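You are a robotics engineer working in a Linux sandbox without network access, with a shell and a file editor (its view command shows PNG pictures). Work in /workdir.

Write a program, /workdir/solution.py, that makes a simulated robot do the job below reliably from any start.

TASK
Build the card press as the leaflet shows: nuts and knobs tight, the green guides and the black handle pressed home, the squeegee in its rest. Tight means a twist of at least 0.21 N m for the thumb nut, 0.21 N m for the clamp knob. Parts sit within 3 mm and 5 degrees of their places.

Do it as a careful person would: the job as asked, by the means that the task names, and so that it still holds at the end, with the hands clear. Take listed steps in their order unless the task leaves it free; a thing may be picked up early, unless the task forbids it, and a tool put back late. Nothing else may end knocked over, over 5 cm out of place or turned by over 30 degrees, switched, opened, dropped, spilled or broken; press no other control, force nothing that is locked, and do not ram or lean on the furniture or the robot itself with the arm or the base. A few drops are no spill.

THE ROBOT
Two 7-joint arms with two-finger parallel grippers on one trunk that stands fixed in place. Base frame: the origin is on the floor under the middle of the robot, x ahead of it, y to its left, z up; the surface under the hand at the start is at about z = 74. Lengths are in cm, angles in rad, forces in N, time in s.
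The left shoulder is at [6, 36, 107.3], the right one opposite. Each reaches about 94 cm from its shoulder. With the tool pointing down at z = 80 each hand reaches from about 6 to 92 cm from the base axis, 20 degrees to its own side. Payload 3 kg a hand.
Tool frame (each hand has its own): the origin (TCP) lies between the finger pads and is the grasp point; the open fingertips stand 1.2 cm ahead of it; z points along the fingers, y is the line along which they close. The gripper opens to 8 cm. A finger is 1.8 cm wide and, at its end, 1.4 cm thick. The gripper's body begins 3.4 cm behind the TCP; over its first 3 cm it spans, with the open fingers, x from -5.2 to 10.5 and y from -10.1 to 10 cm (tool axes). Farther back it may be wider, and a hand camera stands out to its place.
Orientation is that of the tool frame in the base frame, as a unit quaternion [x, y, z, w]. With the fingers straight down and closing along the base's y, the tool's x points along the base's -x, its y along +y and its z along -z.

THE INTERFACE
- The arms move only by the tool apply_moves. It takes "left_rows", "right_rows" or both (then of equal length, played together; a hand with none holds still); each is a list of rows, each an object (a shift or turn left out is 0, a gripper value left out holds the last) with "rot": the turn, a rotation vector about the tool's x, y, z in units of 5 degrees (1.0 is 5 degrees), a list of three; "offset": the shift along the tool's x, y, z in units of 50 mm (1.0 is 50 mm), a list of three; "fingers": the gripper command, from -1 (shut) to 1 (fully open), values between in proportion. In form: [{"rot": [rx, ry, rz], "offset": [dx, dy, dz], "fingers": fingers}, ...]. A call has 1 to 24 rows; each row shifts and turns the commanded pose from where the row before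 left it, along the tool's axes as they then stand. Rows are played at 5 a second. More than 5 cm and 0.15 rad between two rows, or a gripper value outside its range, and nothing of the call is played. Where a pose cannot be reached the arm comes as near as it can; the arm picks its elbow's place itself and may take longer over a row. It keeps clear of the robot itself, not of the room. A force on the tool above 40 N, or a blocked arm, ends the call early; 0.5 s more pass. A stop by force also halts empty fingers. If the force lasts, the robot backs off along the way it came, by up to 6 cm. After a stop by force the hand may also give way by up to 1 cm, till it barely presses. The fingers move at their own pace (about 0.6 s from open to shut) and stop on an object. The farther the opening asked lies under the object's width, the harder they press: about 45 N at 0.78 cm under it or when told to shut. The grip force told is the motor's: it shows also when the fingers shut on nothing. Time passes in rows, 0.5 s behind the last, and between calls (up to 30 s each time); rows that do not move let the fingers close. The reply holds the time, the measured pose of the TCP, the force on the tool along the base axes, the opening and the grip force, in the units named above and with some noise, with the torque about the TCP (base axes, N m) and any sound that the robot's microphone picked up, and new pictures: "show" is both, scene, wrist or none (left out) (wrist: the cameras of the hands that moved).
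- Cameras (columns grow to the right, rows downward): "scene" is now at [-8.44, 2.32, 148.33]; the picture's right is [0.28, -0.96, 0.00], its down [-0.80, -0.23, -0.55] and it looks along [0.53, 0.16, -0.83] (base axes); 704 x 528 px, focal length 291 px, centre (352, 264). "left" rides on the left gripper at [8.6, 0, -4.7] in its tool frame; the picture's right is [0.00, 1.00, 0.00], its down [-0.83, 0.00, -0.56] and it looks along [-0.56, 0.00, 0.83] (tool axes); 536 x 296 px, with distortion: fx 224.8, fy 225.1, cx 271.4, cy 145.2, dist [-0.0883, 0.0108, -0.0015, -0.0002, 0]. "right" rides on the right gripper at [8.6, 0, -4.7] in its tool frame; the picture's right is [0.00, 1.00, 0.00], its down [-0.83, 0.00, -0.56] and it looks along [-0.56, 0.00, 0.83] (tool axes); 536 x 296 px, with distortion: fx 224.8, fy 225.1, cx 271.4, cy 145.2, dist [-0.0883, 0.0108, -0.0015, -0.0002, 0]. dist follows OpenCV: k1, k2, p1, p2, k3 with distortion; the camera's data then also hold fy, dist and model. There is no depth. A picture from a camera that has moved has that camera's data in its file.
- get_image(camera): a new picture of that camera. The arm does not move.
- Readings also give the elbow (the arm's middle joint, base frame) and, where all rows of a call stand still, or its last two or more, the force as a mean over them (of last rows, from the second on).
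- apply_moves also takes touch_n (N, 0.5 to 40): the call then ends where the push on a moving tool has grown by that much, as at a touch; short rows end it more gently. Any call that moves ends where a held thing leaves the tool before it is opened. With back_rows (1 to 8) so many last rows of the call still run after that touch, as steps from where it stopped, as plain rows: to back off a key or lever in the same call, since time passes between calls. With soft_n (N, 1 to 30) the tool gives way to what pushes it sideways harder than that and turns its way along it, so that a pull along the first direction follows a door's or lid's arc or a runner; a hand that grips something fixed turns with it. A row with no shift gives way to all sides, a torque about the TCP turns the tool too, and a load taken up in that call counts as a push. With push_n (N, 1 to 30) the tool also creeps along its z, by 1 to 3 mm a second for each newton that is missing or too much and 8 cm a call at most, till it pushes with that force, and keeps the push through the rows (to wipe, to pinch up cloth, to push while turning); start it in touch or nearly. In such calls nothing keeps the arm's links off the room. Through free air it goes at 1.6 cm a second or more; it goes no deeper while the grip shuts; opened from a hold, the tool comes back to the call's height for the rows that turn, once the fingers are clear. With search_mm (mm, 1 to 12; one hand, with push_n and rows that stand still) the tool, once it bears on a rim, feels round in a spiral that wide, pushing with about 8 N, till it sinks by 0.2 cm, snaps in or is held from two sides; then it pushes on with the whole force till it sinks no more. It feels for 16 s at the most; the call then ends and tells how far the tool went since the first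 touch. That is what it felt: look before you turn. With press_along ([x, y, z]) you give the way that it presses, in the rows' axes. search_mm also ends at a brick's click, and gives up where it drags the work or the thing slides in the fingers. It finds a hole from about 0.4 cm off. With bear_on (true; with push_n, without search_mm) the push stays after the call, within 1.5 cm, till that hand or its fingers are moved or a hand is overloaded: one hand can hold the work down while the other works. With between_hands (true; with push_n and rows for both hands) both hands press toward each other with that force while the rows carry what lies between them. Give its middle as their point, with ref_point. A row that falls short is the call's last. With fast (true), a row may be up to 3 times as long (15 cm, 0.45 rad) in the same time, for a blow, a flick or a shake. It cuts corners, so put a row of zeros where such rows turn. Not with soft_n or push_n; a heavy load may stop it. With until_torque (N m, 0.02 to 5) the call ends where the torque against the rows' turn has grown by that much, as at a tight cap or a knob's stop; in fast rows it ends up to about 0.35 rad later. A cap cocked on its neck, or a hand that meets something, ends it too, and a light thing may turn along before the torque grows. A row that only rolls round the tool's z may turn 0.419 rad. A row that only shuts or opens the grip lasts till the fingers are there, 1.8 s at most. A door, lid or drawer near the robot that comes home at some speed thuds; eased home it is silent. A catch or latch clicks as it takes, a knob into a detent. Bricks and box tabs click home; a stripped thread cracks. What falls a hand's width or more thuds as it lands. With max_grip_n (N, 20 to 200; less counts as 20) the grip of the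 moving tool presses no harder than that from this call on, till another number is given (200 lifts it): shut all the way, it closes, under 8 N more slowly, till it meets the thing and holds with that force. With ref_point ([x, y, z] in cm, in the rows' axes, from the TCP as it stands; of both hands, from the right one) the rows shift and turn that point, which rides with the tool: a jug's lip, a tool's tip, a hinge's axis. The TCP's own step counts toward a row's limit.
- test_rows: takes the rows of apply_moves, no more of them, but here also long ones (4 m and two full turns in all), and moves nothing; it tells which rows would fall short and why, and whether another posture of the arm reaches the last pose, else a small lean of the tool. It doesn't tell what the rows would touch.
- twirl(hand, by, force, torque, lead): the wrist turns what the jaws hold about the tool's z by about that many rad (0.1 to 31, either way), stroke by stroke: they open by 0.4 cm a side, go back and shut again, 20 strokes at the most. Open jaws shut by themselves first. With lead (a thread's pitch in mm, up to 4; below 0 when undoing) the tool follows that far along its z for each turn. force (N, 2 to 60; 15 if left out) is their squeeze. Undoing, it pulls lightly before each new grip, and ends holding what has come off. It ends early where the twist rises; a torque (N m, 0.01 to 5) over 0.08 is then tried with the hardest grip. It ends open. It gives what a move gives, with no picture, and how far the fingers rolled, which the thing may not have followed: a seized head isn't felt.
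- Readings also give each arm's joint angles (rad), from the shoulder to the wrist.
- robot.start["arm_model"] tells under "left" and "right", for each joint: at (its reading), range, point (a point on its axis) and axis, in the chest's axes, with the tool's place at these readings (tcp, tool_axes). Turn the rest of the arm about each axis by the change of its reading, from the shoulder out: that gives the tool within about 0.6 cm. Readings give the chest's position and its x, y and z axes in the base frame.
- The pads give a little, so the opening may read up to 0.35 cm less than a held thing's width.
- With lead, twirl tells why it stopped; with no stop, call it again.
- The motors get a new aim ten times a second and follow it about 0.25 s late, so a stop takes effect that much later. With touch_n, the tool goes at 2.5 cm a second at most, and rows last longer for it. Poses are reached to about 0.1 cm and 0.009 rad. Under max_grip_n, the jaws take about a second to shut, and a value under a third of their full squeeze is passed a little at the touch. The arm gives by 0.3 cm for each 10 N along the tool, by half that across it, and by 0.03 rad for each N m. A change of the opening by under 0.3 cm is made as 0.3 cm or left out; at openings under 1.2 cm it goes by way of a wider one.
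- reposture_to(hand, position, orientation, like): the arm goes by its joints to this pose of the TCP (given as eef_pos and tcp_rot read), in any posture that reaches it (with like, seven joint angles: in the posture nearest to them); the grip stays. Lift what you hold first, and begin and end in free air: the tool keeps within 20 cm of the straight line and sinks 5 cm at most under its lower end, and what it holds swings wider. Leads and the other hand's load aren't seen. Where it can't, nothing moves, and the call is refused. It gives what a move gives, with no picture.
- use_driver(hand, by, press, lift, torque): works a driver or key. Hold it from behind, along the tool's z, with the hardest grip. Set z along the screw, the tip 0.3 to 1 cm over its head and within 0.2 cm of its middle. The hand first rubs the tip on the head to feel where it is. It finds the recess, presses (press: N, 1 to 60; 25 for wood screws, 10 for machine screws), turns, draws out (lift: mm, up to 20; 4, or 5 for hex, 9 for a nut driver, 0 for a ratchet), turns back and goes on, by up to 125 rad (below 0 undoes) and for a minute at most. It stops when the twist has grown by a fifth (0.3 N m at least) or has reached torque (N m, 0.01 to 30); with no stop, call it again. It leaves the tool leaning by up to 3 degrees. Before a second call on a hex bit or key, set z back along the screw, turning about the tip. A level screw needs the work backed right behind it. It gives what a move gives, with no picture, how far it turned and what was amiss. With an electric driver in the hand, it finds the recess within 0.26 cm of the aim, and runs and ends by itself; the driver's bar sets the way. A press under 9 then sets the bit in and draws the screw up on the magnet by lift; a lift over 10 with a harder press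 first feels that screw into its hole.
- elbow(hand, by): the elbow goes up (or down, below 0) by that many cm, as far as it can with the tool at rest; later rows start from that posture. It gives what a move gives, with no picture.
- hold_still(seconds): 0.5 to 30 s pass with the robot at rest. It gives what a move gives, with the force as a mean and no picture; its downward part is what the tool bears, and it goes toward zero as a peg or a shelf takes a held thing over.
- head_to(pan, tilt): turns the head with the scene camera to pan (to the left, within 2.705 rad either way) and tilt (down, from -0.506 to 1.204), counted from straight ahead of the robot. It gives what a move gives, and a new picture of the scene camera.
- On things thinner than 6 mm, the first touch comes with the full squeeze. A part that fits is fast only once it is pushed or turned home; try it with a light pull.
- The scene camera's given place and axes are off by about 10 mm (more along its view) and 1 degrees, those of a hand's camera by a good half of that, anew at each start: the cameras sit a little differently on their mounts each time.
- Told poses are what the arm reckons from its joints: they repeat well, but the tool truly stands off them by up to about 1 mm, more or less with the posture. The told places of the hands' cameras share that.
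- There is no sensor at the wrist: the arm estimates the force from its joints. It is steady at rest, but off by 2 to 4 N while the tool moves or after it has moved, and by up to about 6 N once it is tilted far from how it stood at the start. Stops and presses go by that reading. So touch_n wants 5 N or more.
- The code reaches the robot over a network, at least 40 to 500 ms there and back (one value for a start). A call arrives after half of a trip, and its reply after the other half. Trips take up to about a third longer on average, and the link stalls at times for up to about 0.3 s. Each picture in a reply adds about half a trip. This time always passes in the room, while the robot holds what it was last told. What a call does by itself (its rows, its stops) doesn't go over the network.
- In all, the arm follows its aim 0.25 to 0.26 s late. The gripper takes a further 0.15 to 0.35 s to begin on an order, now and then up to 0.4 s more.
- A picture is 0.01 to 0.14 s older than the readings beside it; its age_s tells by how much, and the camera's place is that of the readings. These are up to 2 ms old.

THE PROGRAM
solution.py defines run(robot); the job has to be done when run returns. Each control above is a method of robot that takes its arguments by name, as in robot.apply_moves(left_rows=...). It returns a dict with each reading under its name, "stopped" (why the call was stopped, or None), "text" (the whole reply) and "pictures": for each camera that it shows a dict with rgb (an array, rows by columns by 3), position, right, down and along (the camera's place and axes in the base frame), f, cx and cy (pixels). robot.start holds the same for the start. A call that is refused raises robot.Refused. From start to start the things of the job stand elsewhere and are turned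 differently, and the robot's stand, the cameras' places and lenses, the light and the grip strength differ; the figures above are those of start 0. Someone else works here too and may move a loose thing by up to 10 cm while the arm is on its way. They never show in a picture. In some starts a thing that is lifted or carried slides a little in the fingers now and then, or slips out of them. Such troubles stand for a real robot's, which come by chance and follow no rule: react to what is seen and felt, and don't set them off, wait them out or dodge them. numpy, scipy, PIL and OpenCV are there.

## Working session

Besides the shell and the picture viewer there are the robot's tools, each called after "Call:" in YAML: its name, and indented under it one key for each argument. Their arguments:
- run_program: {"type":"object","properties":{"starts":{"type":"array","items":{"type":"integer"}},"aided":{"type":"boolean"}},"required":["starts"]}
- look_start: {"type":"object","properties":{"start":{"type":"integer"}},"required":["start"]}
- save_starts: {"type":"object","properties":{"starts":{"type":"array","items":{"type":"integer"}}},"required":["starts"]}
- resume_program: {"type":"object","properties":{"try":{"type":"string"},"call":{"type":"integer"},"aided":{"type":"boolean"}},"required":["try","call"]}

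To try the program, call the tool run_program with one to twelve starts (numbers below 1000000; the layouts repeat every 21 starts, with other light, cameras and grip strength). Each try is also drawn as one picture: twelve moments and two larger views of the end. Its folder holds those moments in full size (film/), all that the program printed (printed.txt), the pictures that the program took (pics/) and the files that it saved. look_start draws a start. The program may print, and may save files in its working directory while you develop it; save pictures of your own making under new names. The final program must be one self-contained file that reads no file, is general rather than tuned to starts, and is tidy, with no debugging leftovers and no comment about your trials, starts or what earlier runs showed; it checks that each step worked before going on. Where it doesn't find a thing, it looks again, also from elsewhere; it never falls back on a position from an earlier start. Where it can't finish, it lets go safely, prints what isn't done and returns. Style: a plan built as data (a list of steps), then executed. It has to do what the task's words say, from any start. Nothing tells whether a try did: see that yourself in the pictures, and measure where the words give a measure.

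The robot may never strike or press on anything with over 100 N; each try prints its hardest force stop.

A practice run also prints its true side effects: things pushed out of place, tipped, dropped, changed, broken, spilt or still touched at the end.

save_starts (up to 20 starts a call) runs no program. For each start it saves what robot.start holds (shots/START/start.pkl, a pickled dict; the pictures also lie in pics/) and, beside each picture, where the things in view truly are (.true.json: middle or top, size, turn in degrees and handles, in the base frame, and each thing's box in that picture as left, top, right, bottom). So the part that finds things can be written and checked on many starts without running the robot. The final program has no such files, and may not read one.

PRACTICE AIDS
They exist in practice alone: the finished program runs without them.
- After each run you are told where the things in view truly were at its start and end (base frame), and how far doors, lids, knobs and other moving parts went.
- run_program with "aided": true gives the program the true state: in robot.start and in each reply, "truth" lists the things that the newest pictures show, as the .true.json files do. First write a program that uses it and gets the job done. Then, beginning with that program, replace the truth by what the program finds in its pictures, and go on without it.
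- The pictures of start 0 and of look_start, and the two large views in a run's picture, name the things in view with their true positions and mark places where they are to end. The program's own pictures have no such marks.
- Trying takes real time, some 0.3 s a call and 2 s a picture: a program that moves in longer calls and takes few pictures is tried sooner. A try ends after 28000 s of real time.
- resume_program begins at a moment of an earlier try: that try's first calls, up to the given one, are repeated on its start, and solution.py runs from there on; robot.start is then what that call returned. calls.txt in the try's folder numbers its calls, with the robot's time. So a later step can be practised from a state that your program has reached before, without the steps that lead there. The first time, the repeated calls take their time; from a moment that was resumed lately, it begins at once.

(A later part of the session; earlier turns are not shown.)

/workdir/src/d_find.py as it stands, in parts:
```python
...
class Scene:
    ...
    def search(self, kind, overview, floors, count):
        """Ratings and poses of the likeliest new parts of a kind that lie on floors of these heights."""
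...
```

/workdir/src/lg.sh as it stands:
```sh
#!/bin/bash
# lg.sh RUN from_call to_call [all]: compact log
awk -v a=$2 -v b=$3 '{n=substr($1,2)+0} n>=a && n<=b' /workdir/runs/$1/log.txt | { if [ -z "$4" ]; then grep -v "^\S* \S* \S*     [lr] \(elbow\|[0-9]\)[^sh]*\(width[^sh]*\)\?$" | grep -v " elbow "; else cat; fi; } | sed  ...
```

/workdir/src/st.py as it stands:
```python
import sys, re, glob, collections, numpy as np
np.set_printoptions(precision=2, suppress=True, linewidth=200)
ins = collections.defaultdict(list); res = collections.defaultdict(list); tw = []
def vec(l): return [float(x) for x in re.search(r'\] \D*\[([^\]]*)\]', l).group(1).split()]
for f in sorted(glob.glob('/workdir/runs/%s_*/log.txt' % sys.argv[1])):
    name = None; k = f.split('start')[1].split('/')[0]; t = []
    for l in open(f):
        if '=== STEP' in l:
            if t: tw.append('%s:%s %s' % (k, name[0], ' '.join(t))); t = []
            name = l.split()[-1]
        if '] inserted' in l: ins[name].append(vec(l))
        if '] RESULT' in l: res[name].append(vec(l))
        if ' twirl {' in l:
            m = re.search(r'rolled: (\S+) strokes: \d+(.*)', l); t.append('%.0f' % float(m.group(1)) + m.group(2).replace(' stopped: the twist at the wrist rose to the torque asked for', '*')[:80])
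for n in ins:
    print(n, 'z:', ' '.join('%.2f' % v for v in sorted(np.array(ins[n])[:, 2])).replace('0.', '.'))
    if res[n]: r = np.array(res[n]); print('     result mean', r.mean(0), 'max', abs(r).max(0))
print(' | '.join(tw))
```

Call:
run_program:
  starts: [7,9,10,11,13,16,19,20,14,18,12,1]
  aided: true

```text
start 7: the program ran to its end; ended at 2466 s after 797 calls; force stops 0; side effects: none; picture: runs/017_start7/film.png
truly, at the start (base frame, cm): bearing block middle [49.8, 6.1, 75.9], turned 80.0 degrees; bearing cover middle [41.9, -27.9, 74.4], turned 14.0 degrees; bearing block middle [69.1, -3.5, 75.0], turned 60.0 degrees; bearing cover middle [60.4, -20.4, 75.2], turned -53.0 degrees; hinge beam middle [41.5, 52.0, 77.1], turned -90.0 degrees; small screen middle [58.4, 56.4, 76.3], turned 163.0 degrees; clamp bar middle [61.0, -6.0, 75.3], turned -90.0 degrees; card squeegee middle [35.0, 52.0, 77.8], turned -90.0 degrees; thumb nut middle [60.7, 5.8, 75.6], turned -110.0 degrees; thumb nut middle [43.0, -0.5, 75.6], turned -90.0 degrees; clamp knob middle [51.6, -4.4, 75.8], turned -45.0 degrees; clamp knob middle [67.8, -17.3, 74.9], turned -139.0 degrees; screen guide middle [32.8, 3.3, 76.0], turned -79.0 degrees; screen guide middle [51.5, -23.7, 75.1], turned 155.0 degrees; screen guide middle [39.1, -4.7, 76.2], turned -54.0 degrees; screen guide middle [29.9, -5.2, 75.1], turned -93.0 degrees
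truly, at the end (base frame, cm): bearing block middle [58.8, 12.5, 77.9], turned 90.0 degrees; bearing cover middle [58.8, 12.4, 79.3], turned 90.0 degrees; bearing block middle [58.8, 33.4, 77.9], turned -90.0 degrees; bearing cover middle [58.8, 33.3, 79.3], turned -90.0 degrees; hinge beam middle [56.5, 22.8, 79.1], turned -90.0 degrees; small screen middle [47.4, 22.9, 78.7], turned -90.0 degrees; clamp bar middle [56.2, 22.9, 79.3], turned -90.0 degrees; card squeegee middle [35.0, 52.0, 77.8], turned -90.0 degrees; thumb nut middle [60.9, 12.4, 80.5], turned -133.0 degrees; thumb nut middle [60.9, 33.4, 80.5], turned -47.0 degrees; clamp knob middle [56.2, 17.3, 80.7], turned -153.0 degrees; clamp knob middle [56.3, 28.3, 80.7], turned 20.0 degrees; screen guide middle [42.8, 13.1, 77.4], turned 22.0 degrees; screen guide middle [38.6, 17.4, 77.4], turned -68.0 degrees; screen guide middle [42.8, 32.7, 77.4], turned 177.0 degrees; screen guide middle [38.6, 28.4, 77.4], turned -110.0 degrees
Setback: the left hand did not get there: stopped in row 7 (left hand): the held thing left the tool; the commanded pose is now the measured one
Setback: the cover does not lie as it seemed to
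Setback: the knob does not sit in its place
Setback: the knob does not sit in its place
Setback: the knob does not sit in its place
Setback: the knob does not sit in its place
Setback: the knob does not sit in its place
Setback: the knob does not sit in its place
Setback: the knob does not sit in its place
Not done: knob, handle, squeegee

start 9: the program ran to its end; ended at 2115 s after 692 calls; force stops 0; side effects: none; picture: runs/017_start9/film.png
truly, at the start (base frame, cm): bearing block middle [46.8, 5.6, 75.9], turned -60.0 degrees; bearing cover middle [63.5, -15.5, 74.4], turned 142.0 degrees; bearing block middle [52.3, -26.0, 75.0], turned -21.0 degrees; bearing cover middle [65.6, -4.9, 74.4], turned 164.0 degrees; hinge beam middle [36.5, 52.0, 77.1], turned -90.0 degrees; small screen middle [56.1, 58.0, 76.3], turned -21.0 degrees; clamp bar middle [56.0, -6.0, 75.3], turned -90.0 degrees; card squeegee middle [30.0, 52.0, 77.8], turned -90.0 degrees; thumb nut middle [38.0, 5.0, 75.6], turned -90.0 degrees; thumb nut middle [36.3, -0.2, 75.6], turned -53.0 degrees; clamp knob middle [39.0, -11.8, 75.8], turned -61.0 degrees; clamp knob middle [47.9, -16.5, 75.8], turned -30.0 degrees; screen guide middle [62.1, 5.1, 75.3], turned 4.0 degrees; screen guide middle [25.5, -14.6, 75.3], turned -124.0 degrees; screen guide middle [31.7, -25.3, 75.1], turned -109.0 degrees; screen guide middle [25.3, -0.6, 75.1], turned 92.0 degrees
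truly, at the end (base frame, cm): bearing block middle [53.8, 12.5, 77.9], turned 90.0 degrees; bearing cover middle [53.8, 33.5, 79.3], turned 90.0 degrees; bearing block middle [53.8, 33.4, 77.9], turned 90.0 degrees; bearing cover middle [53.8, 12.5, 79.3], turned 90.0 degrees; hinge beam middle [51.5, 22.8, 79.1], turned -90.0 degrees; small screen middle [42.5, 22.9, 78.7], turned -90.0 degrees; clamp bar middle [51.3, 22.8, 79.3], turned -90.0 degrees; card squeegee middle [30.3, 23.0, 79.8], turned 90.0 degrees; thumb nut middle [56.0, 12.4, 80.5], turned 151.0 degrees; thumb nut middle [56.0, 33.4, 80.5], turned -171.0 degrees; clamp knob middle [51.3, 17.3, 80.7], turned 104.0 degrees; clamp knob middle [51.3, 28.3, 80.7], turned 54.0 degrees; screen guide middle [37.9, 32.8, 77.4], turned -177.0 degrees; screen guide middle [33.7, 28.5, 77.4], turned -124.0 degrees; screen guide middle [33.7, 17.5, 77.4], turned -3.0 degrees; screen guide middle [37.9, 13.2, 77.4], turned 36.0 degrees
Setback: the right hand did not get there: out of reach
Setback: the right hand did not get there: out of reach
Setback: the right hand did not get there: out of reach
Setback: the right hand did not get there: out of reach
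The card press is built.

start 10: the program ran to its end; ended at 1938 s after 574 calls; force stops 0; side effects: none; picture: runs/017_start10/film.png
truly, at the start (base frame, cm): bearing block middle [45.3, 3.9, 75.9], turned -6.0 degrees; bearing cover middle [51.0, -10.3, 75.3], turned 176.0 degrees; bearing block middle [69.8, -8.7, 75.0], turned 139.0 degrees; bearing cover middle [50.0, -18.5, 75.3], turned -146.0 degrees; hinge beam middle [36.5, 52.0, 77.1], turned -90.0 degrees; small screen middle [53.5, 55.9, 76.3], turned -162.0 degrees; clamp bar middle [56.0, -6.0, 75.3], turned -90.0 degrees; card squeegee middle [30.0, 52.0, 77.8], turned -90.0 degrees; thumb nut middle [26.2, 2.2, 75.2], turned 157.0 degrees; thumb nut middle [38.0, -0.5, 75.6], turned -90.0 degrees; clamp knob middle [39.0, -27.5, 74.9], turned -83.0 degrees; clamp knob middle [27.6, -3.0, 75.8], turned -89.0 degrees; screen guide middle [50.8, 2.3, 76.0], turned -78.0 degrees; screen guide middle [62.6, -14.1, 75.3], turned 2.0 degrees; screen guide middle [24.7, -8.8, 75.1], turned 142.0 degrees; screen guide middle [48.4, -4.6, 76.0], turned -94.0 degrees
truly, at the end (base frame, cm): bearing block middle [53.9, 12.5, 77.9], turned -90.0 degrees; bearing cover middle [53.9, 33.5, 79.3], turned 91.0 degrees; bearing block middle [53.9, 33.5, 77.9], turned -90.0 degrees; bearing cover middle [54.0, 12.5, 79.3], turned -90.0 degrees; hinge beam middle [51.5, 23.0, 79.1], turned -90.0 degrees; small screen middle [42.5, 23.0, 78.7], turned -91.0 degrees; clamp bar middle [51.3, 23.0, 79.3], turned -91.0 degrees; card squeegee middle [30.5, 23.0, 79.8], turned 90.0 degrees; thumb nut middle [56.0, 33.5, 80.5], turned 157.0 degrees; thumb nut middle [56.0, 12.5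, 80.5], turned -134.0 degrees; clamp knob middle [51.3, 17.5, 80.7], turned -72.0 degrees; clamp knob middle [51.3, 28.5, 80.7], turned -116.0 degrees; screen guide middle [33.7, 17.5, 77.4], turned 134.0 degrees; screen guide middle [37.9, 32.8, 77.4], turned 155.0 degrees; screen guide middle [37.9, 13.2, 77.4], turned 153.0 degrees; screen guide middle [33.7, 28.5, 77.4], turned 162.0 degrees
The card press is built.

start 11: the program ran to its end; ended at 1837 s after 610 calls; force stops 0; side effects: none; picture: runs/017_start11/film.png
truly, at the start (base frame, cm): bearing block middle [54.2, 6.4, 75.9], turned 87.0 degrees; bearing cover middle [53.9, -7.5, 75.3], turned -176.0 degrees; bearing block middle [42.5, -8.0, 75.9], turned -115.0 degrees; bearing cover middle [78.5, -4.9, 74.4], turned -19.0 degrees; hinge beam middle [41.5, 52.0, 77.1], turned -90.0 degrees; small screen middle [63.4, 57.6, 76.3], turned -87.0 degrees; clamp bar middle [61.0, -6.0, 75.3], turned -90.0 degrees; card squeegee middle [35.0, 52.0, 77.8], turned -90.0 degrees; thumb nut middle [53.7, 1.5, 75.6], turned 93.0 degrees; thumb nut middle [66.0, -1.4, 74.9], turned 86.0 degrees; clamp knob middle [61.2, -24.0, 74.9], turned -4.0 degrees; clamp knob middle [30.0, -18.2, 74.9], turned -102.0 degrees; screen guide middle [33.2, 3.4, 76.0], turned -56.0 degrees; screen guide middle [43.9, -14.7, 76.0], turned -22.0 degrees; screen guide middle [52.0, -23.1, 75.1], turned 143.0 degrees; screen guide middle [37.7, -21.7, 75.1], turned -19.0 degrees
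truly, at the end (base frame, cm): bearing block middle [58.9, 33.4, 77.9], turned 90.0 degrees; bearing cover middle [58.8, 12.4, 79.3], turned 90.0 degrees; bearing block middle [58.8, 12.3, 77.9], turned 90.0 degrees; bearing cover middle [58.8, 33.4, 79.3], turned -90.0 degrees; hinge beam middle [56.5, 22.8, 79.1], turned -90.0 degrees; small screen middle [47.5, 22.8, 78.7], turned -91.0 degrees; clamp bar middle [56.2, 22.8, 79.3], turned -90.0 degrees; card squeegee middle [35.3, 23.1, 79.8], turned -90.0 degrees; thumb nut middle [60.9, 12.3, 80.5], turned 165.0 degrees; thumb nut middle [61.0, 33.3, 80.5], turned 63.0 degrees; clamp knob middle [56.3, 28.3, 80.7], turned -8.0 degrees; clamp knob middle [56.3, 17.3, 80.7], turned -169.0 degrees; screen guide middle [42.8, 13.1, 77.4], turned -127.0 degrees; screen guide middle [42.9, 32.7, 77.4], turned 56.0 degrees; screen guide middle [38.6, 28.4, 77.4], turned -8.0 degrees; screen guide middle [38.6, 17.4, 77.4], turned -69.0 degrees
The card press is built.

start 13: the program ran to its end; ended at 1959 s after 615 calls; force stops 1, the hardest at 42 N; side effects: none; picture: runs/017_start13/film.png
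truly, at the start (base frame, cm): bearing block middle [52.0, 5.6, 75.9], turned -64.0 degrees; bearing cover middle [55.8, -12.8, 75.3], turned 13.0 degrees; bearing block middle [67.1, -1.0, 75.4], turned -14.0 degrees; bearing cover middle [44.8, -21.2, 74.4], turned 3.0 degrees; hinge beam middle [41.5, 57.0, 77.1], turned -90.0 degrees; small screen middle [59.5, 60.9, 76.3], turned 160.0 degrees; clamp bar middle [61.0, -1.0, 75.3], turned -90.0 degrees; card squeegee middle [30.1, 48.6, 76.7], turned 95.0 degrees; thumb nut middle [43.0, 10.0, 75.6], turned -90.0 degrees; thumb nut middle [30.5, 11.0, 74.7], turned -46.0 degrees; clamp knob middle [29.9, -4.8, 74.9], turned -66.0 degrees; clamp knob middle [32.5, -19.9, 74.9], turned -101.0 degrees; screen guide middle [42.7, 5.1, 76.0], turned -34.0 degrees; screen guide middle [50.6, -9.8, 76.0], turned -167.0 degrees; screen guide middle [51.1, -5.3, 76.0], turned -102.0 degrees; screen guide middle [30.8, -11.8, 75.1], turned -80.0 degrees
truly, at the end (base frame, cm): bearing block middle [58.9, 17.5, 77.9], turned 90.0 degrees; bearing cover middle [58.9, 38.5, 79.3], turned 90.0 degrees; bearing block middle [59.0, 38.5, 77.9], turned 90.0 degrees; bearing cover middle [58.9, 17.5, 79.3], turned 90.0 degrees; hinge beam middle [56.6, 27.9, 79.1], turned -90.0 degrees; small screen middle [47.6, 28.1, 78.7], turned -91.0 degrees; clamp bar middle [56.3, 27.8, 79.3], turned -90.0 degrees; card squeegee middle [35.5, 28.0, 79.8], turned -90.0 degrees; thumb nut middle [61.0, 17.5, 80.5], turned -112.0 degrees; thumb nut middle [61.1, 38.5, 80.5], turned 171.0 degrees; clamp knob middle [56.4, 33.4, 80.7], turned 130.0 degrees; clamp knob middle [56.3, 22.4, 80.7], turned -117.0 degrees; screen guide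 middle [43.0, 37.8, 77.4], turned -131.0 degrees; screen guide middle [38.7, 22.5, 77.4], turned -19.0 degrees; screen guide middle [38.8, 33.5, 77.4], turned 158.0 degrees; screen guide middle [42.9, 18.2, 77.4], turned -128.0 degrees
Setback: the handle is not where it was
Setback: the handle is not where it was
The card press is built.

start 16: the program ran to its end; ended at 1994 s after 664 calls; force stops 0; side effects: none; picture: runs/017_start16/film.png
truly, at the start (base frame, cm): bearing block middle [61.5, -7.0, 75.9], turned -90.0 degrees; bearing cover middle [54.0, -38.9, 74.4], turned -90.0 degrees; bearing block middle [74.7, -13.6, 75.9], turned -98.0 degrees; bearing cover middle [61.5, -25.0, 75.3], turned -90.0 degrees; hinge beam middle [51.5, 42.0, 77.1], turned -90.0 degrees; small screen middle [66.0, 42.0, 76.3], turned -90.0 degrees; clamp bar middle [74.4, -20.5, 75.3], turned 170.0 degrees; card squeegee middle [45.0, 42.0, 77.8], turned -90.0 degrees; thumb nut middle [54.6, -9.9, 75.6], turned -6.0 degrees; thumb nut middle [74.6, -8.1, 75.6], turned 123.0 degrees; clamp knob middle [81.7, -30.4, 74.9], turned -152.0 degrees; clamp knob middle [57.1, -18.2, 75.8], turned 148.0 degrees; screen guide middle [40.4, 22.8, 75.1], turned -161.0 degrees; screen guide middle [61.9, -33.0, 75.1], turned -177.0 degrees; screen guide middle [54.6, -35.3, 75.1], turned -124.0 degrees; screen guide middle [40.4, -21.7, 75.3], turned -162.0 degrees
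truly, at the end (base frame, cm): bearing block middle [68.9, 23.5, 77.9], turned 90.0 degrees; bearing cover middle [68.8, 23.5, 79.3], turned 90.0 degrees; bearing block middle [68.9, 2.5, 77.9], turned -90.0 degrees; bearing cover middle [68.9, 2.5, 79.3], turned -90.0 degrees; hinge beam middle [66.6, 13.1, 79.1], turned -90.0 degrees; small screen middle [57.6, 13.0, 78.7], turned -90.0 degrees; clamp bar middle [66.3, 13.0, 79.3], turned 90.0 degrees; card squeegee middle [45.4, 13.1, 79.8], turned -90.0 degrees; thumb nut middle [71.0, 2.5, 80.5], turned 5.0 degrees; thumb nut middle [71.0, 23.5, 80.5], turned -91.0 degrees; clamp knob middle [66.3, 18.6, 80.7], turned -5.0 degrees; clamp knob middle [66.4, 7.6, 80.7], turned -62.0 degrees; screen guide middle [52.9, 3.2, 77.4], turned 158.0 degrees; screen guide middle [48.7, 7.5, 77.4], turned 46.0 degrees; screen guide middle [48.7, 18.5, 77.4], turned -149.0 degrees; screen guide middle [52.9, 22.8, 77.4], turned -165.0 degrees
Setback: the handle is not where it was
The card press is built.

start 19: the program ran to its end; ended at 1837 s after 580 calls; force stops 0; side effects: none; picture: runs/017_start19/film.png
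truly, at the start (base frame, cm): bearing block middle [45.1, 6.2, 75.9], turned -158.0 degrees; bearing cover middle [54.0, -17.4, 75.0], turned 169.0 degrees; bearing block middle [50.4, -0.7, 75.9], turned -172.0 degrees; bearing cover middle [38.6, -22.4, 74.4], turned -158.0 degrees; hinge beam middle [46.5, 57.0, 77.1], turned -90.0 degrees; small screen middle [66.1, 61.9, 76.3], turned 154.0 degrees; clamp bar middle [71.0, -3.4, 75.2], turned -5.0 degrees; card squeegee middle [40.0, 57.0, 77.8], turned -90.0 degrees; thumb nut middle [68.5, 6.9, 75.6], turned -69.0 degrees; thumb nut middle [35.7, 19.3, 74.9], turned 149.0 degrees; clamp knob middle [35.8, -5.8, 75.0], turned 166.0 degrees; clamp knob middle [36.1, 1.8, 75.0], turned -168.0 degrees; screen guide middle [38.0, 9.7, 76.0], turned 25.0 degrees; screen guide middle [45.2, -6.7, 76.0], turned 82.0 degrees; screen guide middle [34.9, -12.4, 75.1], turned -126.0 degrees; screen guide middle [58.4, -10.3, 76.0], turned -178.0 degrees
truly, at the end (base frame, cm): bearing block middle [63.9, 38.5, 77.9], turned 90.0 degrees; bearing cover middle [63.9, 38.5, 79.3], turned -90.0 degrees; bearing block middle [63.9, 17.4, 77.9], turned -90.0 degrees; bearing cover middle [63.9, 17.4, 79.3], turned -90.0 degrees; hinge beam middle [61.5, 27.8, 79.1], turned -90.0 degrees; small screen middle [52.5, 27.9, 78.7], turned -90.0 degrees; clamp bar middle [61.4, 27.8, 79.3], turned -90.0 degrees; card squeegee middle [40.4, 28.1, 79.8], turned -90.0 degrees; thumb nut middle [66.0, 17.4, 80.5], turned 13.0 degrees; thumb nut middle [66.0, 38.4, 80.5], turned 125.0 degrees; clamp knob middle [61.3, 22.3, 80.7], turned 173.0 degrees; clamp knob middle [61.3, 33.3, 80.7], turned -142.0 degrees; screen guide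 middle [47.9, 37.8, 77.4], turned -177.0 degrees; screen guide middle [47.9, 18.2, 77.4], turned 21.0 degrees; screen guide middle [43.7, 22.5, 77.4], turned 166.0 degrees; screen guide middle [43.7, 33.5, 77.4], turned -164.0 degrees
The card press is built.

start 20: the program ran to its end; ended at 1987 s after 619 calls; force stops 0; side effects: none; picture: runs/017_start20/film.png
truly, at the start (base frame, cm): bearing block middle [61.5, 3.0, 75.9], turned -90.0 degrees; bearing cover middle [60.7, -21.0, 75.1], turned 12.0 degrees; bearing block middle [59.0, -5.2, 75.9], turned 177.0 degrees; bearing cover middle [52.8, -18.9, 75.3], turned -90.0 degrees; hinge beam middle [54.6, 52.0, 77.1], turned -109.0 degrees; small screen middle [73.6, 57.0, 76.3], turned -84.0 degrees; clamp bar middle [74.1, -10.7, 75.3], turned 12.0 degrees; card squeegee middle [45.0, 52.0, 77.8], turned -90.0 degrees; thumb nut middle [67.0, -1.9, 75.6], turned -60.0 degrees; thumb nut middle [53.0, -0.5, 75.6], turned -90.0 degrees; clamp knob middle [50.4, -9.1, 75.8], turned -59.0 degrees; clamp knob middle [68.5, -21.1, 75.1], turned -77.0 degrees; screen guide middle [45.5, 5.7, 76.1], turned 96.0 degrees; screen guide middle [39.9, -4.9, 75.1], turned -123.0 degrees; screen guide middle [50.7, -27.8, 75.1], turned -125.0 degrees; screen guide middle [43.2, -13.7, 76.0], turned 92.0 degrees
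truly, at the end (base frame, cm): bearing block middle [69.0, 12.5, 77.9], turned 90.0 degrees; bearing cover middle [69.0, 33.4, 79.3], turned -90.0 degrees; bearing block middle [69.0, 33.5, 77.9], turned -90.0 degrees; bearing cover middle [69.0, 12.5, 79.3], turned -90.0 degrees; hinge beam middle [66.6, 22.9, 79.1], turned -90.0 degrees; small screen middle [57.6, 23.0, 78.7], turned -91.0 degrees; clamp bar middle [66.4, 22.9, 79.3], turned -90.0 degrees; card squeegee middle [45.5, 23.1, 79.8], turned -90.0 degrees; thumb nut middle [71.1, 12.4, 80.5], turned -113.0 degrees; thumb nut middle [71.2, 33.4, 80.5], turned -58.0 degrees; clamp knob middle [66.4, 17.4, 80.7], turned 157.0 degrees; clamp knob middle [66.4, 28.4, 80.7], turned -40.0 degrees; screen guide middle [48.8, 17.5, 77.4], turned -152.0 degrees; screen guide middle [48.8, 28.5, 77.4], turned -156.0 degrees; screen guide middle [53.1, 32.8, 77.4], turned -91.0 degrees; screen guide middle [53.0, 13.2, 77.4], turned 169.0 degrees
Setback: the handle is not where it was
The card press is built.

start 14: the program ran to its end; ended at 2101 s after 708 calls; force stops 0; side effects: none; picture: runs/017_start14/film.png
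truly, at the start (base frame, cm): bearing block middle [46.5, 8.0, 75.9], turned -90.0 degrees; bearing cover middle [45.6, -7.3, 75.3], turned -103.0 degrees; bearing block middle [46.9, -2.9, 75.9], turned 92.0 degrees; bearing cover middle [63.6, -6.9, 74.4], turned -151.0 degrees; hinge beam middle [36.5, 57.0, 77.1], turned -90.0 degrees; small screen middle [55.0, 65.7, 76.3], turned -106.0 degrees; clamp bar middle [56.0, -1.0, 75.3], turned -90.0 degrees; card squeegee middle [30.0, 57.0, 77.8], turned -90.0 degrees; thumb nut middle [54.5, 10.4, 75.6], turned -141.0 degrees; thumb nut middle [61.0, 5.4, 74.9], turned 82.0 degrees; clamp knob middle [26.0, -14.1, 75.0], turned 98.0 degrees; clamp knob middle [37.2, -2.9, 75.8], turned -95.0 degrees; screen guide middle [25.4, 6.0, 75.3], turned -110.0 degrees; screen guide middle [25.1, 1.7, 75.1], turned -175.0 degrees; screen guide middle [48.8, -16.8, 75.1], turned 64.0 degrees; screen guide middle [35.4, -17.7, 75.1], turned 78.0 degrees
truly, at the end (base frame, cm): bearing block middle [53.2, 17.7, 77.9], turned -90.0 degrees; bearing cover middle [53.2, 17.6, 79.3], turned -90.0 degrees; bearing block middle [53.4, 38.7, 77.9], turned -91.0 degrees; bearing cover middle [53.4, 38.6, 79.3], turned -91.0 degrees; hinge beam middle [50.9, 28.1, 79.1], turned -91.0 degrees; small screen middle [41.9, 28.3, 78.7], turned -91.0 degrees; clamp bar middle [50.7, 28.1, 79.3], turned -91.0 degrees; card squeegee middle [29.9, 28.5, 79.8], turned -90.0 degrees; thumb nut middle [55.3, 17.6, 80.5], turned 117.0 degrees; thumb nut middle [55.5, 38.6, 80.5], turned 100.0 degrees; clamp knob middle [50.8, 33.6, 80.7], turned -122.0 degrees; clamp knob middle [50.7, 22.6, 80.7], turned 131.0 degrees; screen guide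 middle [37.4, 38.1, 77.4], turned -176.0 degrees; screen guide middle [33.1, 22.8, 77.4], turned 151.0 degrees; screen guide middle [37.2, 18.5, 77.4], turned -41.0 degrees; lifting handle middle [34.9, 28.4, 80.2], turned 129.0 degrees
Setback: the left hand did not get there: stopped in row 19 (left hand): the held thing left the tool; the commanded pose is now the measured one
Setback: the base is not where it was
Setback: the left hand did not get there: stopped in row 5 (left hand): the held thing left the tool; the commanded pose is now the measured one
Setback: the squeegee does not lie as it seemed to
The card press is built.

start 18: the program ran to its end; ended at 2099 s after 638 calls; force stops 0; side effects: none; picture: runs/017_start18/film.png
truly, at the start (base frame, cm): bearing block middle [44.1, -1.4, 75.2], turned 67.0 degrees; bearing cover middle [73.7, -25.4, 75.2], turned 119.0 degrees; bearing block middle [63.2, -8.9, 75.9], turned 3.0 degrees; bearing cover middle [54.2, -22.5, 75.3], turned -172.0 degrees; hinge beam middle [56.5, 47.0, 77.1], turned -90.0 degrees; small screen middle [71.0, 47.0, 76.3], turned -90.0 degrees; clamp bar middle [76.0, -11.0, 75.3], turned -90.0 degrees; card squeegee middle [50.0, 47.0, 77.8], turned -90.0 degrees; thumb nut middle [58.0, 0.0, 75.6], turned -90.0 degrees; thumb nut middle [53.9, -4.7, 75.6], turned 67.0 degrees; clamp knob middle [85.5, -18.3, 74.9], turned 86.0 degrees; clamp knob middle [63.7, -24.8, 75.8], turned -96.0 degrees; screen guide middle [44.6, 5.9, 75.1], turned 155.0 degrees; screen guide middle [57.8, -10.7, 76.0], turned 144.0 degrees; screen guide middle [50.7, -28.1, 75.1], turned -29.0 degrees; screen guide middle [68.5, -16.1, 76.0], turned -168.0 degrees
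truly, at the end (base frame, cm): bearing block middle [74.0, 28.5, 77.9], turned 90.0 degrees; bearing cover middle [73.9, 28.5, 79.3], turned -90.0 degrees; bearing block middle [73.9, 7.4, 77.9], turned -91.0 degrees; bearing cover middle [73.9, 7.5, 79.3], turned 90.0 degrees; hinge beam middle [71.5, 17.8, 79.1], turned -91.0 degrees; small screen middle [62.5, 17.9, 78.7], turned -90.0 degrees; clamp bar middle [71.3, 17.7, 79.3], turned -91.0 degrees; card squeegee middle [50.5, 18.0, 79.8], turned -90.0 degrees; thumb nut middle [76.0, 7.4, 80.5], turned 156.0 degrees; thumb nut middle [76.1, 28.4, 80.5], turned 168.0 degrees; clamp knob middle [71.4, 23.3, 80.7], turned 154.0 degrees; clamp knob middle [71.3, 12.3, 80.7], turned 142.0 degrees; screen guide middle [53.7, 12.5, 77.4], turned -167.0 degrees; screen guide middle [58.0, 27.8, 77.4], turned -142.0 degrees; screen guide middle [57.9, 8.2, 77.4], turned -74.0 degrees; screen guide middle [53.8, 23.5, 77.4], turned 162.0 degrees
The card press is built.

start 12: the program ran to its end; ended at 763 s after 307 calls; force stops 0; side effects: none; picture: runs/017_start12/film.png
truly, at the start (base frame, cm): bearing block middle [46.5, -7.0, 75.9], turned -90.0 degrees; bearing cover middle [45.9, -13.1, 75.3], turned -1.0 degrees; bearing block middle [74.5, -13.0, 75.0], turned 35.0 degrees; bearing cover middle [47.9, -22.0, 75.3], turned 95.0 degrees; hinge beam middle [36.5, 42.0, 77.1], turned -90.0 degrees; small screen middle [53.0, 48.4, 76.3], turned 24.0 degrees; clamp bar middle [56.0, -16.0, 75.3], turned -90.0 degrees; card squeegee middle [25.5, 45.5, 76.8], turned 103.0 degrees; thumb nut middle [54.2, -3.7, 75.6], turned 176.0 degrees; thumb nut middle [39.7, -3.6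, 75.6], turned 75.0 degrees; clamp knob middle [28.1, -12.2, 75.8], turned 121.0 degrees; clamp knob middle [29.7, -35.0, 74.9], turned -128.0 degrees; screen guide middle [28.7, -3.7, 76.0], turned 157.0 degrees; screen guide middle [39.8, -31.4, 75.4], turned -66.0 degrees; screen guide middle [40.1, -38.0, 75.1], turned -117.0 degrees; screen guide middle [52.1, -32.7, 75.1], turned -131.0 degrees
truly, at the end (base frame, cm): bearing block middle [54.1, 2.5, 77.9], turned -90.0 degrees; bearing cover middle [54.0, 2.5, 79.3], turned -90.0 degrees; bearing block middle [54.0, 23.6, 77.9], turned -90.0 degrees; bearing cover middle [41.9, 10.9, 77.3], turned 97.0 degrees; hinge beam middle [51.6, 12.9, 79.1], turned -90.0 degrees; small screen middle [53.0, 48.4, 76.3], turned 24.0 degrees; clamp bar middle [56.0, -16.0, 75.3], turned -90.0 degrees; card squeegee middle [25.5, 45.5, 76.8], turned 103.0 degrees; thumb nut middle [54.1, -3.8, 75.6], turned 174.0 degrees; thumb nut middle [39.7, -3.6, 75.6], turned 75.0 degrees; clamp knob middle [28.1, -12.2, 75.8], turned 121.0 degrees; clamp knob middle [29.7, -35.0, 74.9], turned -128.0 degrees; screen guide middle [28.7, -3.7, 76.0], turned 157.0 degrees; screen guide middle [39.9, -31.4, 75.3], turned -37.0 degrees; screen guide middle [40.1, -38.0, 75.1], turned -117.0 degrees; screen guide middle [52.1, -32.7, 75.1], turned -131.0 degrees
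Setback: the left hand did not get there: stopped in row 10 (left hand): the held thing left the tool; the commanded pose is now the measured one
Setback: the cover is not where it was
Setback: the cover is not where it was
Setback: the cover is not in the fingers
Setback: the cover is not where it was
Setback: the cover does not lie as it seemed to
Setback: the left hand did not get there: stopped in row 10 (left hand): the held thing left the tool; the commanded pose is now the measured one
Not done: cover, nut, nut, guide, guide, guide, guide, screen, bar, knob, knob, handle, squeegee

start 1: the program ran to its end; ended at 1982 s after 631 calls; force stops 0; side effects: none; picture: runs/017_start1/film.png
truly, at the start (base frame, cm): bearing block middle [51.5, -7.0, 75.9], turned -90.0 degrees; bearing cover middle [61.2, -13.1, 75.3], turned 100.0 degrees; bearing block middle [51.5, -13.0, 75.9], turned -90.0 degrees; bearing cover middle [45.8, -37.1, 74.4], turned 41.0 degrees; hinge beam middle [41.5, 42.0, 77.1], turned -90.0 degrees; small screen middle [56.0, 38.6, 76.3], turned -74.0 degrees; clamp bar middle [63.0, -26.6, 75.3], turned 44.0 degrees; card squeegee middle [33.6, 48.7, 77.6], turned 83.0 degrees; thumb nut middle [61.2, -7.4, 75.6], turned 76.0 degrees; thumb nut middle [43.3, -7.1, 75.6], turned -93.0 degrees; clamp knob middle [31.1, -19.4, 75.1], turned -127.0 degrees; clamp knob middle [49.1, -34.9, 74.9], turned -159.0 degrees; screen guide middle [32.9, -8.5, 76.2], turned 16.0 degrees; screen guide middle [41.4, -17.8, 76.0], turned 73.0 degrees; screen guide middle [34.3, -27.1, 76.0], turned 154.0 degrees; screen guide middle [33.2, -31.7, 75.1], turned 172.0 degrees
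truly, at the end (base frame, cm): bearing block middle [58.9, 2.5, 77.9], turned 90.0 degrees; bearing cover middle [58.8, 2.4, 79.3], turned -90.0 degrees; bearing block middle [58.8, 23.5, 77.9], turned 90.0 degrees; bearing cover middle [58.9, 23.4, 79.3], turned -90.0 degrees; hinge beam middle [56.5, 13.0, 79.1], turned -90.0 degrees; small screen middle [47.5, 13.0, 78.7], turned -90.0 degrees; clamp bar middle [56.3, 13.0, 79.3], turned 90.0 degrees; card squeegee middle [35.3, 13.0, 79.8], turned -90.0 degrees; thumb nut middle [61.0, 2.5, 80.5], turned -55.0 degrees; thumb nut middle [61.0, 23.5, 80.5], turned -87.0 degrees; clamp knob middle [56.2, 7.5, 80.7], turned -83.0 degrees; clamp knob middle [56.3, 18.5, 80.7], turned 106.0 degrees; screen guide middle [42.9, 22.8, 77.4], turned -61.0 degrees; screen guide middle [38.7, 18.5, 77.4], turned -140.0 degrees; screen guide middle [42.9, 3.2, 77.4], turned -39.0 degrees; screen guide middle [38.7, 7.5, 77.4], turned -142.0 degrees
The card press is built.
```

```bash
cd /workdir/src; cat > sb.sh <<'E'
#!/bin/bash
# sb.sh NNN: setbacks with call numbers
for d in /workdir/runs/$1_start*; do n=$(grep -c SETBACK $d/log.txt); [ $n -gt 0 ] && { echo "== ${d##*/}"; grep -h "SETBACK\|=== STEP\|INJECT" $d/log.txt | awk '/STEP/{s=$0;next}{if(s!="")print s; s=""; print}' | sed -e 's/^\[\([0-9]*\) [^]]*\] */\1 /' -e 's/SETBACK the //' -e 's/=== STEP/#/' -e 's/[a-z]* hand did not get there: stopped.*left the tool.*/DROP/' | cut -c1-70 | uniq -f1 -c | sed -e 's/^ *1 //' -e 's/^ *\([0-9]*\) \([0-9]\)/\1x \2/' | tr '\n' '|' | sed -e 's/|\([0-9]* #\)/\n\1/g'; echo; }; done
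E
chmod +x sb.sh; ./sb.sh 017
```

```text
== 017_start12
153 # 4 cover|165 DROP|2x 188 cover is not where it was|233 cover is not in the fingers|256 cover is not where it was|273 cover does not lie as it seemed to|304 DROP|
== 017_start13
507 # 15 handle|2x 512 handle is not where it was|
== 017_start14
87 # 1 block|100 DROP
307 # 8 guide|356 base is not where it was
488 # 11 screen|502 DROP
639 # 16 squeegee|669 squeegee does not lie as it seemed to|
== 017_start16
573 # 15 handle|599 handle is not where it was|
== 017_start20
528 # 15 handle|555 handle is not where it was|
== 017_start7
87 # 1 block|101 DROP
163 # 3 cover|169 cover does not lie as it seemed to
530 # 14 knob|7x 578 knob does not sit in its place|
== 017_start9
326 # 9 guide|4x 365 right hand did not get there: out of reach|
```

```bash
cd /workdir/src && for d in ../runs/017_*; do echo -n "${d##*start}: $(tail -1 $d/log.txt | cut -d']' -f1) $(date -r $d/log.txt +%H:%M); "; done; echo; W=230 ./lg.sh 017_start7 530 612 | grep -v "^[0-9]* plan\|follow\|keys" | tail -n +4 | sed -e "s/'press_along[^}]*}//"
```

```text
1: [631 1982 2510 13:03; 10: [574 1938 2581 13:05; 11: [610 1837 2514 13:04; 12: [307 763 788 12:35; 13: [615 1959 2526 13:04; 14: [708 2101 2849 13:10; 16: [664 1994 2521 13:04; 18: [638 2099 2622 13:06; 19: [580 1837 2454 13:03; 20: [619 1987 2565 13:05; 7: [797 2466 3163 13:15; 9: [692 2115 2565 13:05; 
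530 RESULT knob [0.21 0.01 0. 0. ]
530 === STEP 14 knob
530 miss knob [ 11.6 -45.81 -5.86 0. 0. -23.48] [56.2, 17.4, 80.7]
535 measure knob 0.81 [0.77 0.72] [ 67.75 -17.25 75.21] tilt 0.0/103 yaw 29.0 moved [-0.03 -0.01 0.12] mid [ 67.81 -17.22 74.91]
537 measure knob 0.8 [0.77 0.72 0.74] [ 67.75 -17.25 75.2 ] tilt 0.0/-45 yaw 28.4 moved [ 0. -0. -0.01] mid [ 67.81 -17.22 74.9 ]
539 r 6 {'touch_n': 8} [ 67.77 -17.19 75.63] e [ 0.01 -0. -0.02] [-0. -0.1 0.2] F [ 3. 2. -2.] w 4.06 0
542 grip knob [0.69 0.77 0.28] [ 0.05 -0.04 0.43] change [0.04 0.03 0.01] [0. 0.2 0. ]
542 rest [-0.05 -0.04 1.2 ] tilt 0.0/59 yaw 38.4
544 grip knob [0.65 0.72 0.27] [ 0.04 -0.04 0.43] change [-0.01 -0. 0. ] [ 0.1 -0.1 0. ]
545 r 6 {'touch_n': 7} [60.51 -3.05 76.54] e [ 0.01 -0.04 0.01] [-0.1 -0. 0.1] F [ 3. 0. -0.] w 2.71 30
547 miss knob [ 4.35 -31.67 -4.89 0. 0. -25.71] [56.2, 17.4, 80.7]
552 measure knob 0.91 [0.83 0.86] [60.57 -3.01 76.11] tilt 0.0/-177 yaw 128.4 moved [0.02 0.07 0.04] mid [60.53 -2.96 75.81]
554 measure knob 0.91 [0.84 0.86 0.82] [60.57 -3.02 76.11] tilt 0.0/-124 yaw 128.4 moved [ 0. -0. 0.] mid [60.53 -2.96 75.81]
556 l 6 {'touch_n': 8} [60.54 -2.93 76.57] e [0.01 0.03 0.01] [-0. 0. 0.1] F [-1. -1. -1.] w 4.06 0
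559 grip knob [0.73 0.74 0.31] [0.06 0. 0.46] change [ 0.03 0.09 -0. ] [ 0.2 -0.2 -0. ]
561 grip knob [0.77 0.77 0.3 ] [0.05 0.01 0.46] change [-0.01 0.01 0. ] [ 0.1 0.1 -0.1]
561 track [0.9 0.89] [-0.08 0.03 0.01 -0. 0. -0.02]
561 carrier [ 0.01 0.12 0. 0. -0. -0.04] 0.74
563 l 8 {'touch_n': 9} [56.25 28.74 82.96] e [ 0.02 -0.02 1.53] [ 0.2 -0.1 -0. ] F [-1. -0. 1.] w 2.67 30 stop4: touch
563 inserted [-0.03 -0.01 1.53 -0.16 -0.1 -0.02]
564 l 5 {'push_n': 10, 'search_mm': 3,  [56.44 28.48 82. ] e [ 0.19 -0.26 -0.96] [ 0.1 -0.3 -0. ] F [-1. -0. 1.] w 2.54 30 the left tool went sinc
564 searched [-0.35 -0.04 0.57 -0.49 -0.01 -0.02]
565 l twirl {'by': 12, 'torque': 0.38, 'lead': 1} [56.2 28.36 81.94] e [-0.24 -0.12 -0.06] [ 0.7 1.1 -148.1] F [-3. -1. 0.] w 4.06 0 fingers rolled: 12.008 strokes: 5
567 l twirl {'by': 31, 'torque': 0.38, 'lead': 0.1} [56.19 28.36 81.6 ] e [-0.01 0. -0.22] [ 0.5 -0.2 -120.3] F [-2. -0. -0.] w 4.06 0 fingers rolled: 17.802 strokes: 7
569 l twirl {'by': 31, 'torque': 0.38, 'lead': 0.1} [56.23 28.49 81.75] e [ 0.04 0.13 -0.07] [ 0.3 -0.7 155.4] F [-3. -1. 0.] w 3.99 0 fingers rolled: 12.636 strokes: 7 stopped: the twist at the wrist rose to the torque asked for
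574 track [0.88 0.88] [ 0.06 -0.02 -0. -0. 0. 0.05]
574 measure knob 0.86 [0.8 0.79] [56.24 28.39 80.95] tilt 0.0/127 yaw -159.8 moved [-0.15 -0.08 -0.02] mid [56.17 28.36 80.65]
574 miss knob [ 0. -0.34 -0.01 0. 0. -5.44] [56.2, 28.4, 80.7]
574 RESULT knob [ 0.34 -0.01 0. 0. ]
578 track [0.88 0.88] [-0.05 -0.01 -0. -0. -0. 0.05]
578 measure knob 0.82 [0.77 0.76] [56.23 28.41 80.97] tilt 0.0/-93 yaw -160.3 moved [-0. 0.02 0.02] mid [56.17 28.38 80.67]
578 miss knob [ 0.05 -0.32 0.01 0. 0. -6. ] [56.2, 28.4, 80.7]
578 RESULT knob [0.33 0.01 0. 0. ]
578 SETBACK the knob does not sit in its place
587 track [0.88 0.88] [ 0. -0.02 0. -0. 0. -0.03]
595 miss knob [ 0.05 -0.3 0. 0. 0. -5.97] [56.2, 28.4, 80.7]
599 measure knob 0.84 [0.75 0.8 ] [56.25 28.39 80.95] tilt 0.0/-71 yaw 96.4 moved [ 0.01 -0.01 -0.02] mid [56.24 28.46 80.65]
601 measure knob 0.84 [0.73 0.8 0.79] [56.25 28.39 80.97] tilt 0.0/-58 yaw 96.5 moved [ 0. -0. 0.02] mid [56.24 28.46 80.67]
603 l 6 {'touch_n': 8} [56.32 28.4 81.41] e [ 0. 0.02 -0.01] [ 0.2 -0. 0. ] F [-4. -1. 1.] w 4.09 0
605 l twirl {'by': 12, 'torque': 0.38, 'lead': 1} [56.24 28.38 81.47] e [-0.08 -0. 0.05] [ 0.2 -0.1 13. ] F [-1. -0. 0.] w 4.26 0 fingers rolled: 2.88 strokes: 4 stopped: the twist at the wrist rose to the torque asked for
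610 track [0.89 0.89] [ 0.05 0.04 -0. -0. 0. 0.01]
610 measure knob 0.82 [0.8 0.71] [56.26 28.39 80.97] tilt 0.0/142 yaw 94.0 moved [ 0.03 -0. 0. ] mid [56.25 28.46 80.67]
610 miss knob [ 0.02 -0.35 0. 0. -0. -8.84] [56.2, 28.4, 80.7]
610 RESULT knob [0.36 0. 0. 0. ]
```

```bash
cd /workdir/src && cat > t10.py <<'E'
import re,glob,sys
def vec(l): return [float(x) for x in re.search(r'\] \D*\[([^\]]*)\]', l).group(1).split()]
for f in sorted(glob.glob('/workdir/runs/%s_*/log.txt'%sys.argv[1])):
    out=''; st=-1; last=None
    for l in open(f):
        if '=== STEP' in l:
            st=int(l.split()[-2])
            if st in (2,11,12,13,14,15): out+=' |'+l.split()[-1][:2]
        if st not in (2,11,12,13,14,15): continue
        if '] carrier' in l: v=vec(l); out+=' c(%.2f %.2f %s)'%(v[0],v[1],l.split()[-1])
        if '] searched' in l: out+=' S'
        if '] miss' in l: last=vec(l)
        if '] RESULT' in l: out+=' m(%.2f %.2f)'%tuple(last[:2])
    print(f.split('start')[1].split('/')[0],out.replace('0.','.')[:260])
E
python3 t10.py 017; python3 st.py 017 | cut -c1-420
```

```text
1  |be m(-.07 -.05) |sc m(-.09 -.11) |ba c(.07 .00 .0) m(-.04 .13) |kn c(-.05 .02 .55) m(.05 .07) |kn c(-.02 .11 .57) m(.07 -.04) |ha c(.09 .11 .68) m(-.07 .04)
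10  |be m(-.06 .13) |sc m(-.10 -.03) |ba c(.00 .00 .0) m(-.04 -.10) |kn c(-.03 -.09 .66) S m(.11 -.09) |kn c(.00 -.04 .58) m(.04 -.04) |ha c(.07 .04 .5) m(-.01 .02)
11  |be m(-.05 .05) |sc m(.01 -.03) |ba c(-.06 -.00 .0) m(-.01 -.03) |kn c(.06 .03 .77) m(.06 -.21) |kn c(.01 .11 .71) S m(.07 -.28) |ha c(.04 -.13 .57) m(.01 -.01)
12  |be m(-.07 -.12)
13  |be S m(-.05 -.12) |sc m(-.07 -.00) |ba c(.04 -.01 .0) m(-.04 .04) |kn c(-.03 -.04 .62) S m(.05 .09) |kn c(.02 -.02 .58) S m(.04 .07) |ha c(.01 .01 .75) m(.08 .09)
14  |be m(-.05 .05) |sc m(-.07 .10) |ba c(-.01 -.07 .0) m(.11 -.04) |kn c(-.03 -.00 .58) m(.14 -.11) |kn c(.02 -.07 .66) S m(.00 .01) |ha c(.06 -.04 .72) m(.02 -.02)
16  |be m(-.09 .09) |sc m(-.00 -.03) |ba c(-.08 .00 .0) S m(-.10 -.07) |kn c(.06 .01 .5) S m(.10 -.03) |kn c(-.03 -.07 .47) m(.18 -.02) |ha c(-.02 .01 .66) m(.15 -.01)
18  |be m(-.04 -.13) |sc m(-.08 -.11) |ba c(.00 -.00 .0) m(-.11 .03) |kn c(.05 .02 .65) m(.01 -.06) |kn c(-.05 -.01 .71) m(.04 -.02) |ha c(.01 .02 .6) m(-.04 -.02)
19  |be m(-.02 -.10) |sc m(.00 -.04) |ba c(.00 .00 .0) m(.02 -.03) |kn c(.01 -.02 .68) m(-.03 .02) |kn c(.02 -.02 .66) m(-.03 -.04) |ha c(-.01 -.03 .72) m(-.00 .00)
20  |be m(-.01 .14) |sc m(.04 .02) |ba c(-.01 .00 .54) m(-.05 -.02) |kn c(.02 -.13 .53) S m(-.01 .12) |kn c(-.04 .16 .66) m(.06 -.27) |ha c(-.10 -.10 .72) m(.09 .04)
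7  |be m(.08 -.00) |sc m(-.01 .00) |ba c(.00 .00 .0) m(.02 .01) |kn c(-.08 .19 .77) S m(.01 -.21) |kn c(.01 .12 .74) S m(.00 -.34) m(.05 -.32) m(.02 -.35) m(.06 -.34) m(.05 -.34) m(.09 -.36) m(.06 -.34) m(.10 -.36) m(.02 -.37) m(.07 -.37) m(.00 -.35) m(.04 -.33)
9  |be m(-.07 -.10) |sc m(-.07 .05) |ba c(.04 .00 .0) m(.05 -.08) |kn c(.06 .04 .43) m(-.07 .07) |kn c(-.10 -.00 .64) m(.08 -.04) |ha c(.02 -.03 .74) m(.14 -.10)
block z: -.04 -.03 -.02 .00 .01 .01 .03 .03 .05 .07 .08 .09 .09 .09 .10 .10 .11 .12 .13 .13 .13 .14 .15 .16
     result mean [ 0.05 -0.01  0.    0.17] max [0.09 0.13 0.   0.48]
beam z: -.01 -.01 .00 .02 .02 .02 .02 .03 .03 .04 .07 .98
     result mean [ 0.11 -0.06  0.    0.15] max [0.15 0.25 0.   0.39]
cover z: -.02 .00 .00 .01 .02 .02 .03 .03 .03 .03 .04 .04 .05 .05 .05 .05 .06 .06 .07 .08 .10 .11 2.37
     result mean [0.06 0.01 0.11 0.28] max [0.21 0.13 2.48 0.62]
nut z: .63 .74 .75 .75 .76 .77 .78 .79 .79 .81 .81 .81 .81 .82 .82 .83 .84 .85 .85 .87 1.49 1.68
     result mean [0.04 0.03 0.   0.  ] max [0.07 0.1  0.   0.  ]
guide z: .05 .06 .07 .08 .08 .09 .09 .09 .10 .10 .10 .11 .11 .11 .11 .11 .11 .12 .12 .13 .13 .13 .13 .13 .14 .14 .14 .14 .14 .15 .15 .15 .15 .15 .16 .16 .16 .17 .18 .19 .19 .82 .92 1.06
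     result mean [ 0.04 -0.03  0.3   0.  ] max [0.53 0.25 0.78 0.  ]
screen z: .00 .03 .03 .04 .04 .05 .05 .07 .07 .08 .11
     result mean [ 0.07 -0.    0.    0.16] max [0.14 0.08 0.   0.36]
bar z: .02 .06 .07 .07 .07 .07 .08 .08 .09 .12 2.45
     result mean [0.08 0.07 0.   0.14] max [0.13 0.19 0.   0.46]
knob z: .57 .58 .58 .59 .60 .61 .62 .63 .64 .65 .67 .67 .71 1.37 1.45 1.46 1.46 1.50 1.50 1.53 1.53 1.56
     result mean [0.21 0.01 0.   0.  ] max [0.39 0.12 0.   0.  ]
handle z: .06 .07 .07 .10 .11 .12 .13 .13 .15 .16
     result mean [ 0.07 -0.02  0.    0.  ] max [0.18 0.13 0.   0.  ]
squeegee z: -.00 .01 .02 .03 .04 .06 .08 .08 .09 .12
     result mean [0.11 0.01 2.05 0.12] max [0.15 0.12 2.91 0.3 ]
1:n 12 17 8* | 1:n 12 18 8* | 1:k 12 18 8* | 1:k 12 17 9* | 10:n 12 16 12* | 10:n 12 17 15* | 10:k 12 17 9* | 10:k 12 17 8* | 11:n 12 17 14* | 11:n 12 17 9* | 11:k 12 17 9* | 11:k 12 18 8* | 13:n 12 19 7* | 13:n 12 18 8* | 13:k 12 18 8* | 13:k 12 18 8* | 14:n 12 18 16 13 2* | 14:n 12 18 10* | 14:k 12 18 8* | 14:k 12 17 9* | 16:n 12 17 9* | 16:n 12 16 13 11* | 16:k 12 17 9* | 16:k 12 18 8* | 18:n 12 18 8* | 18:n 12 16
```

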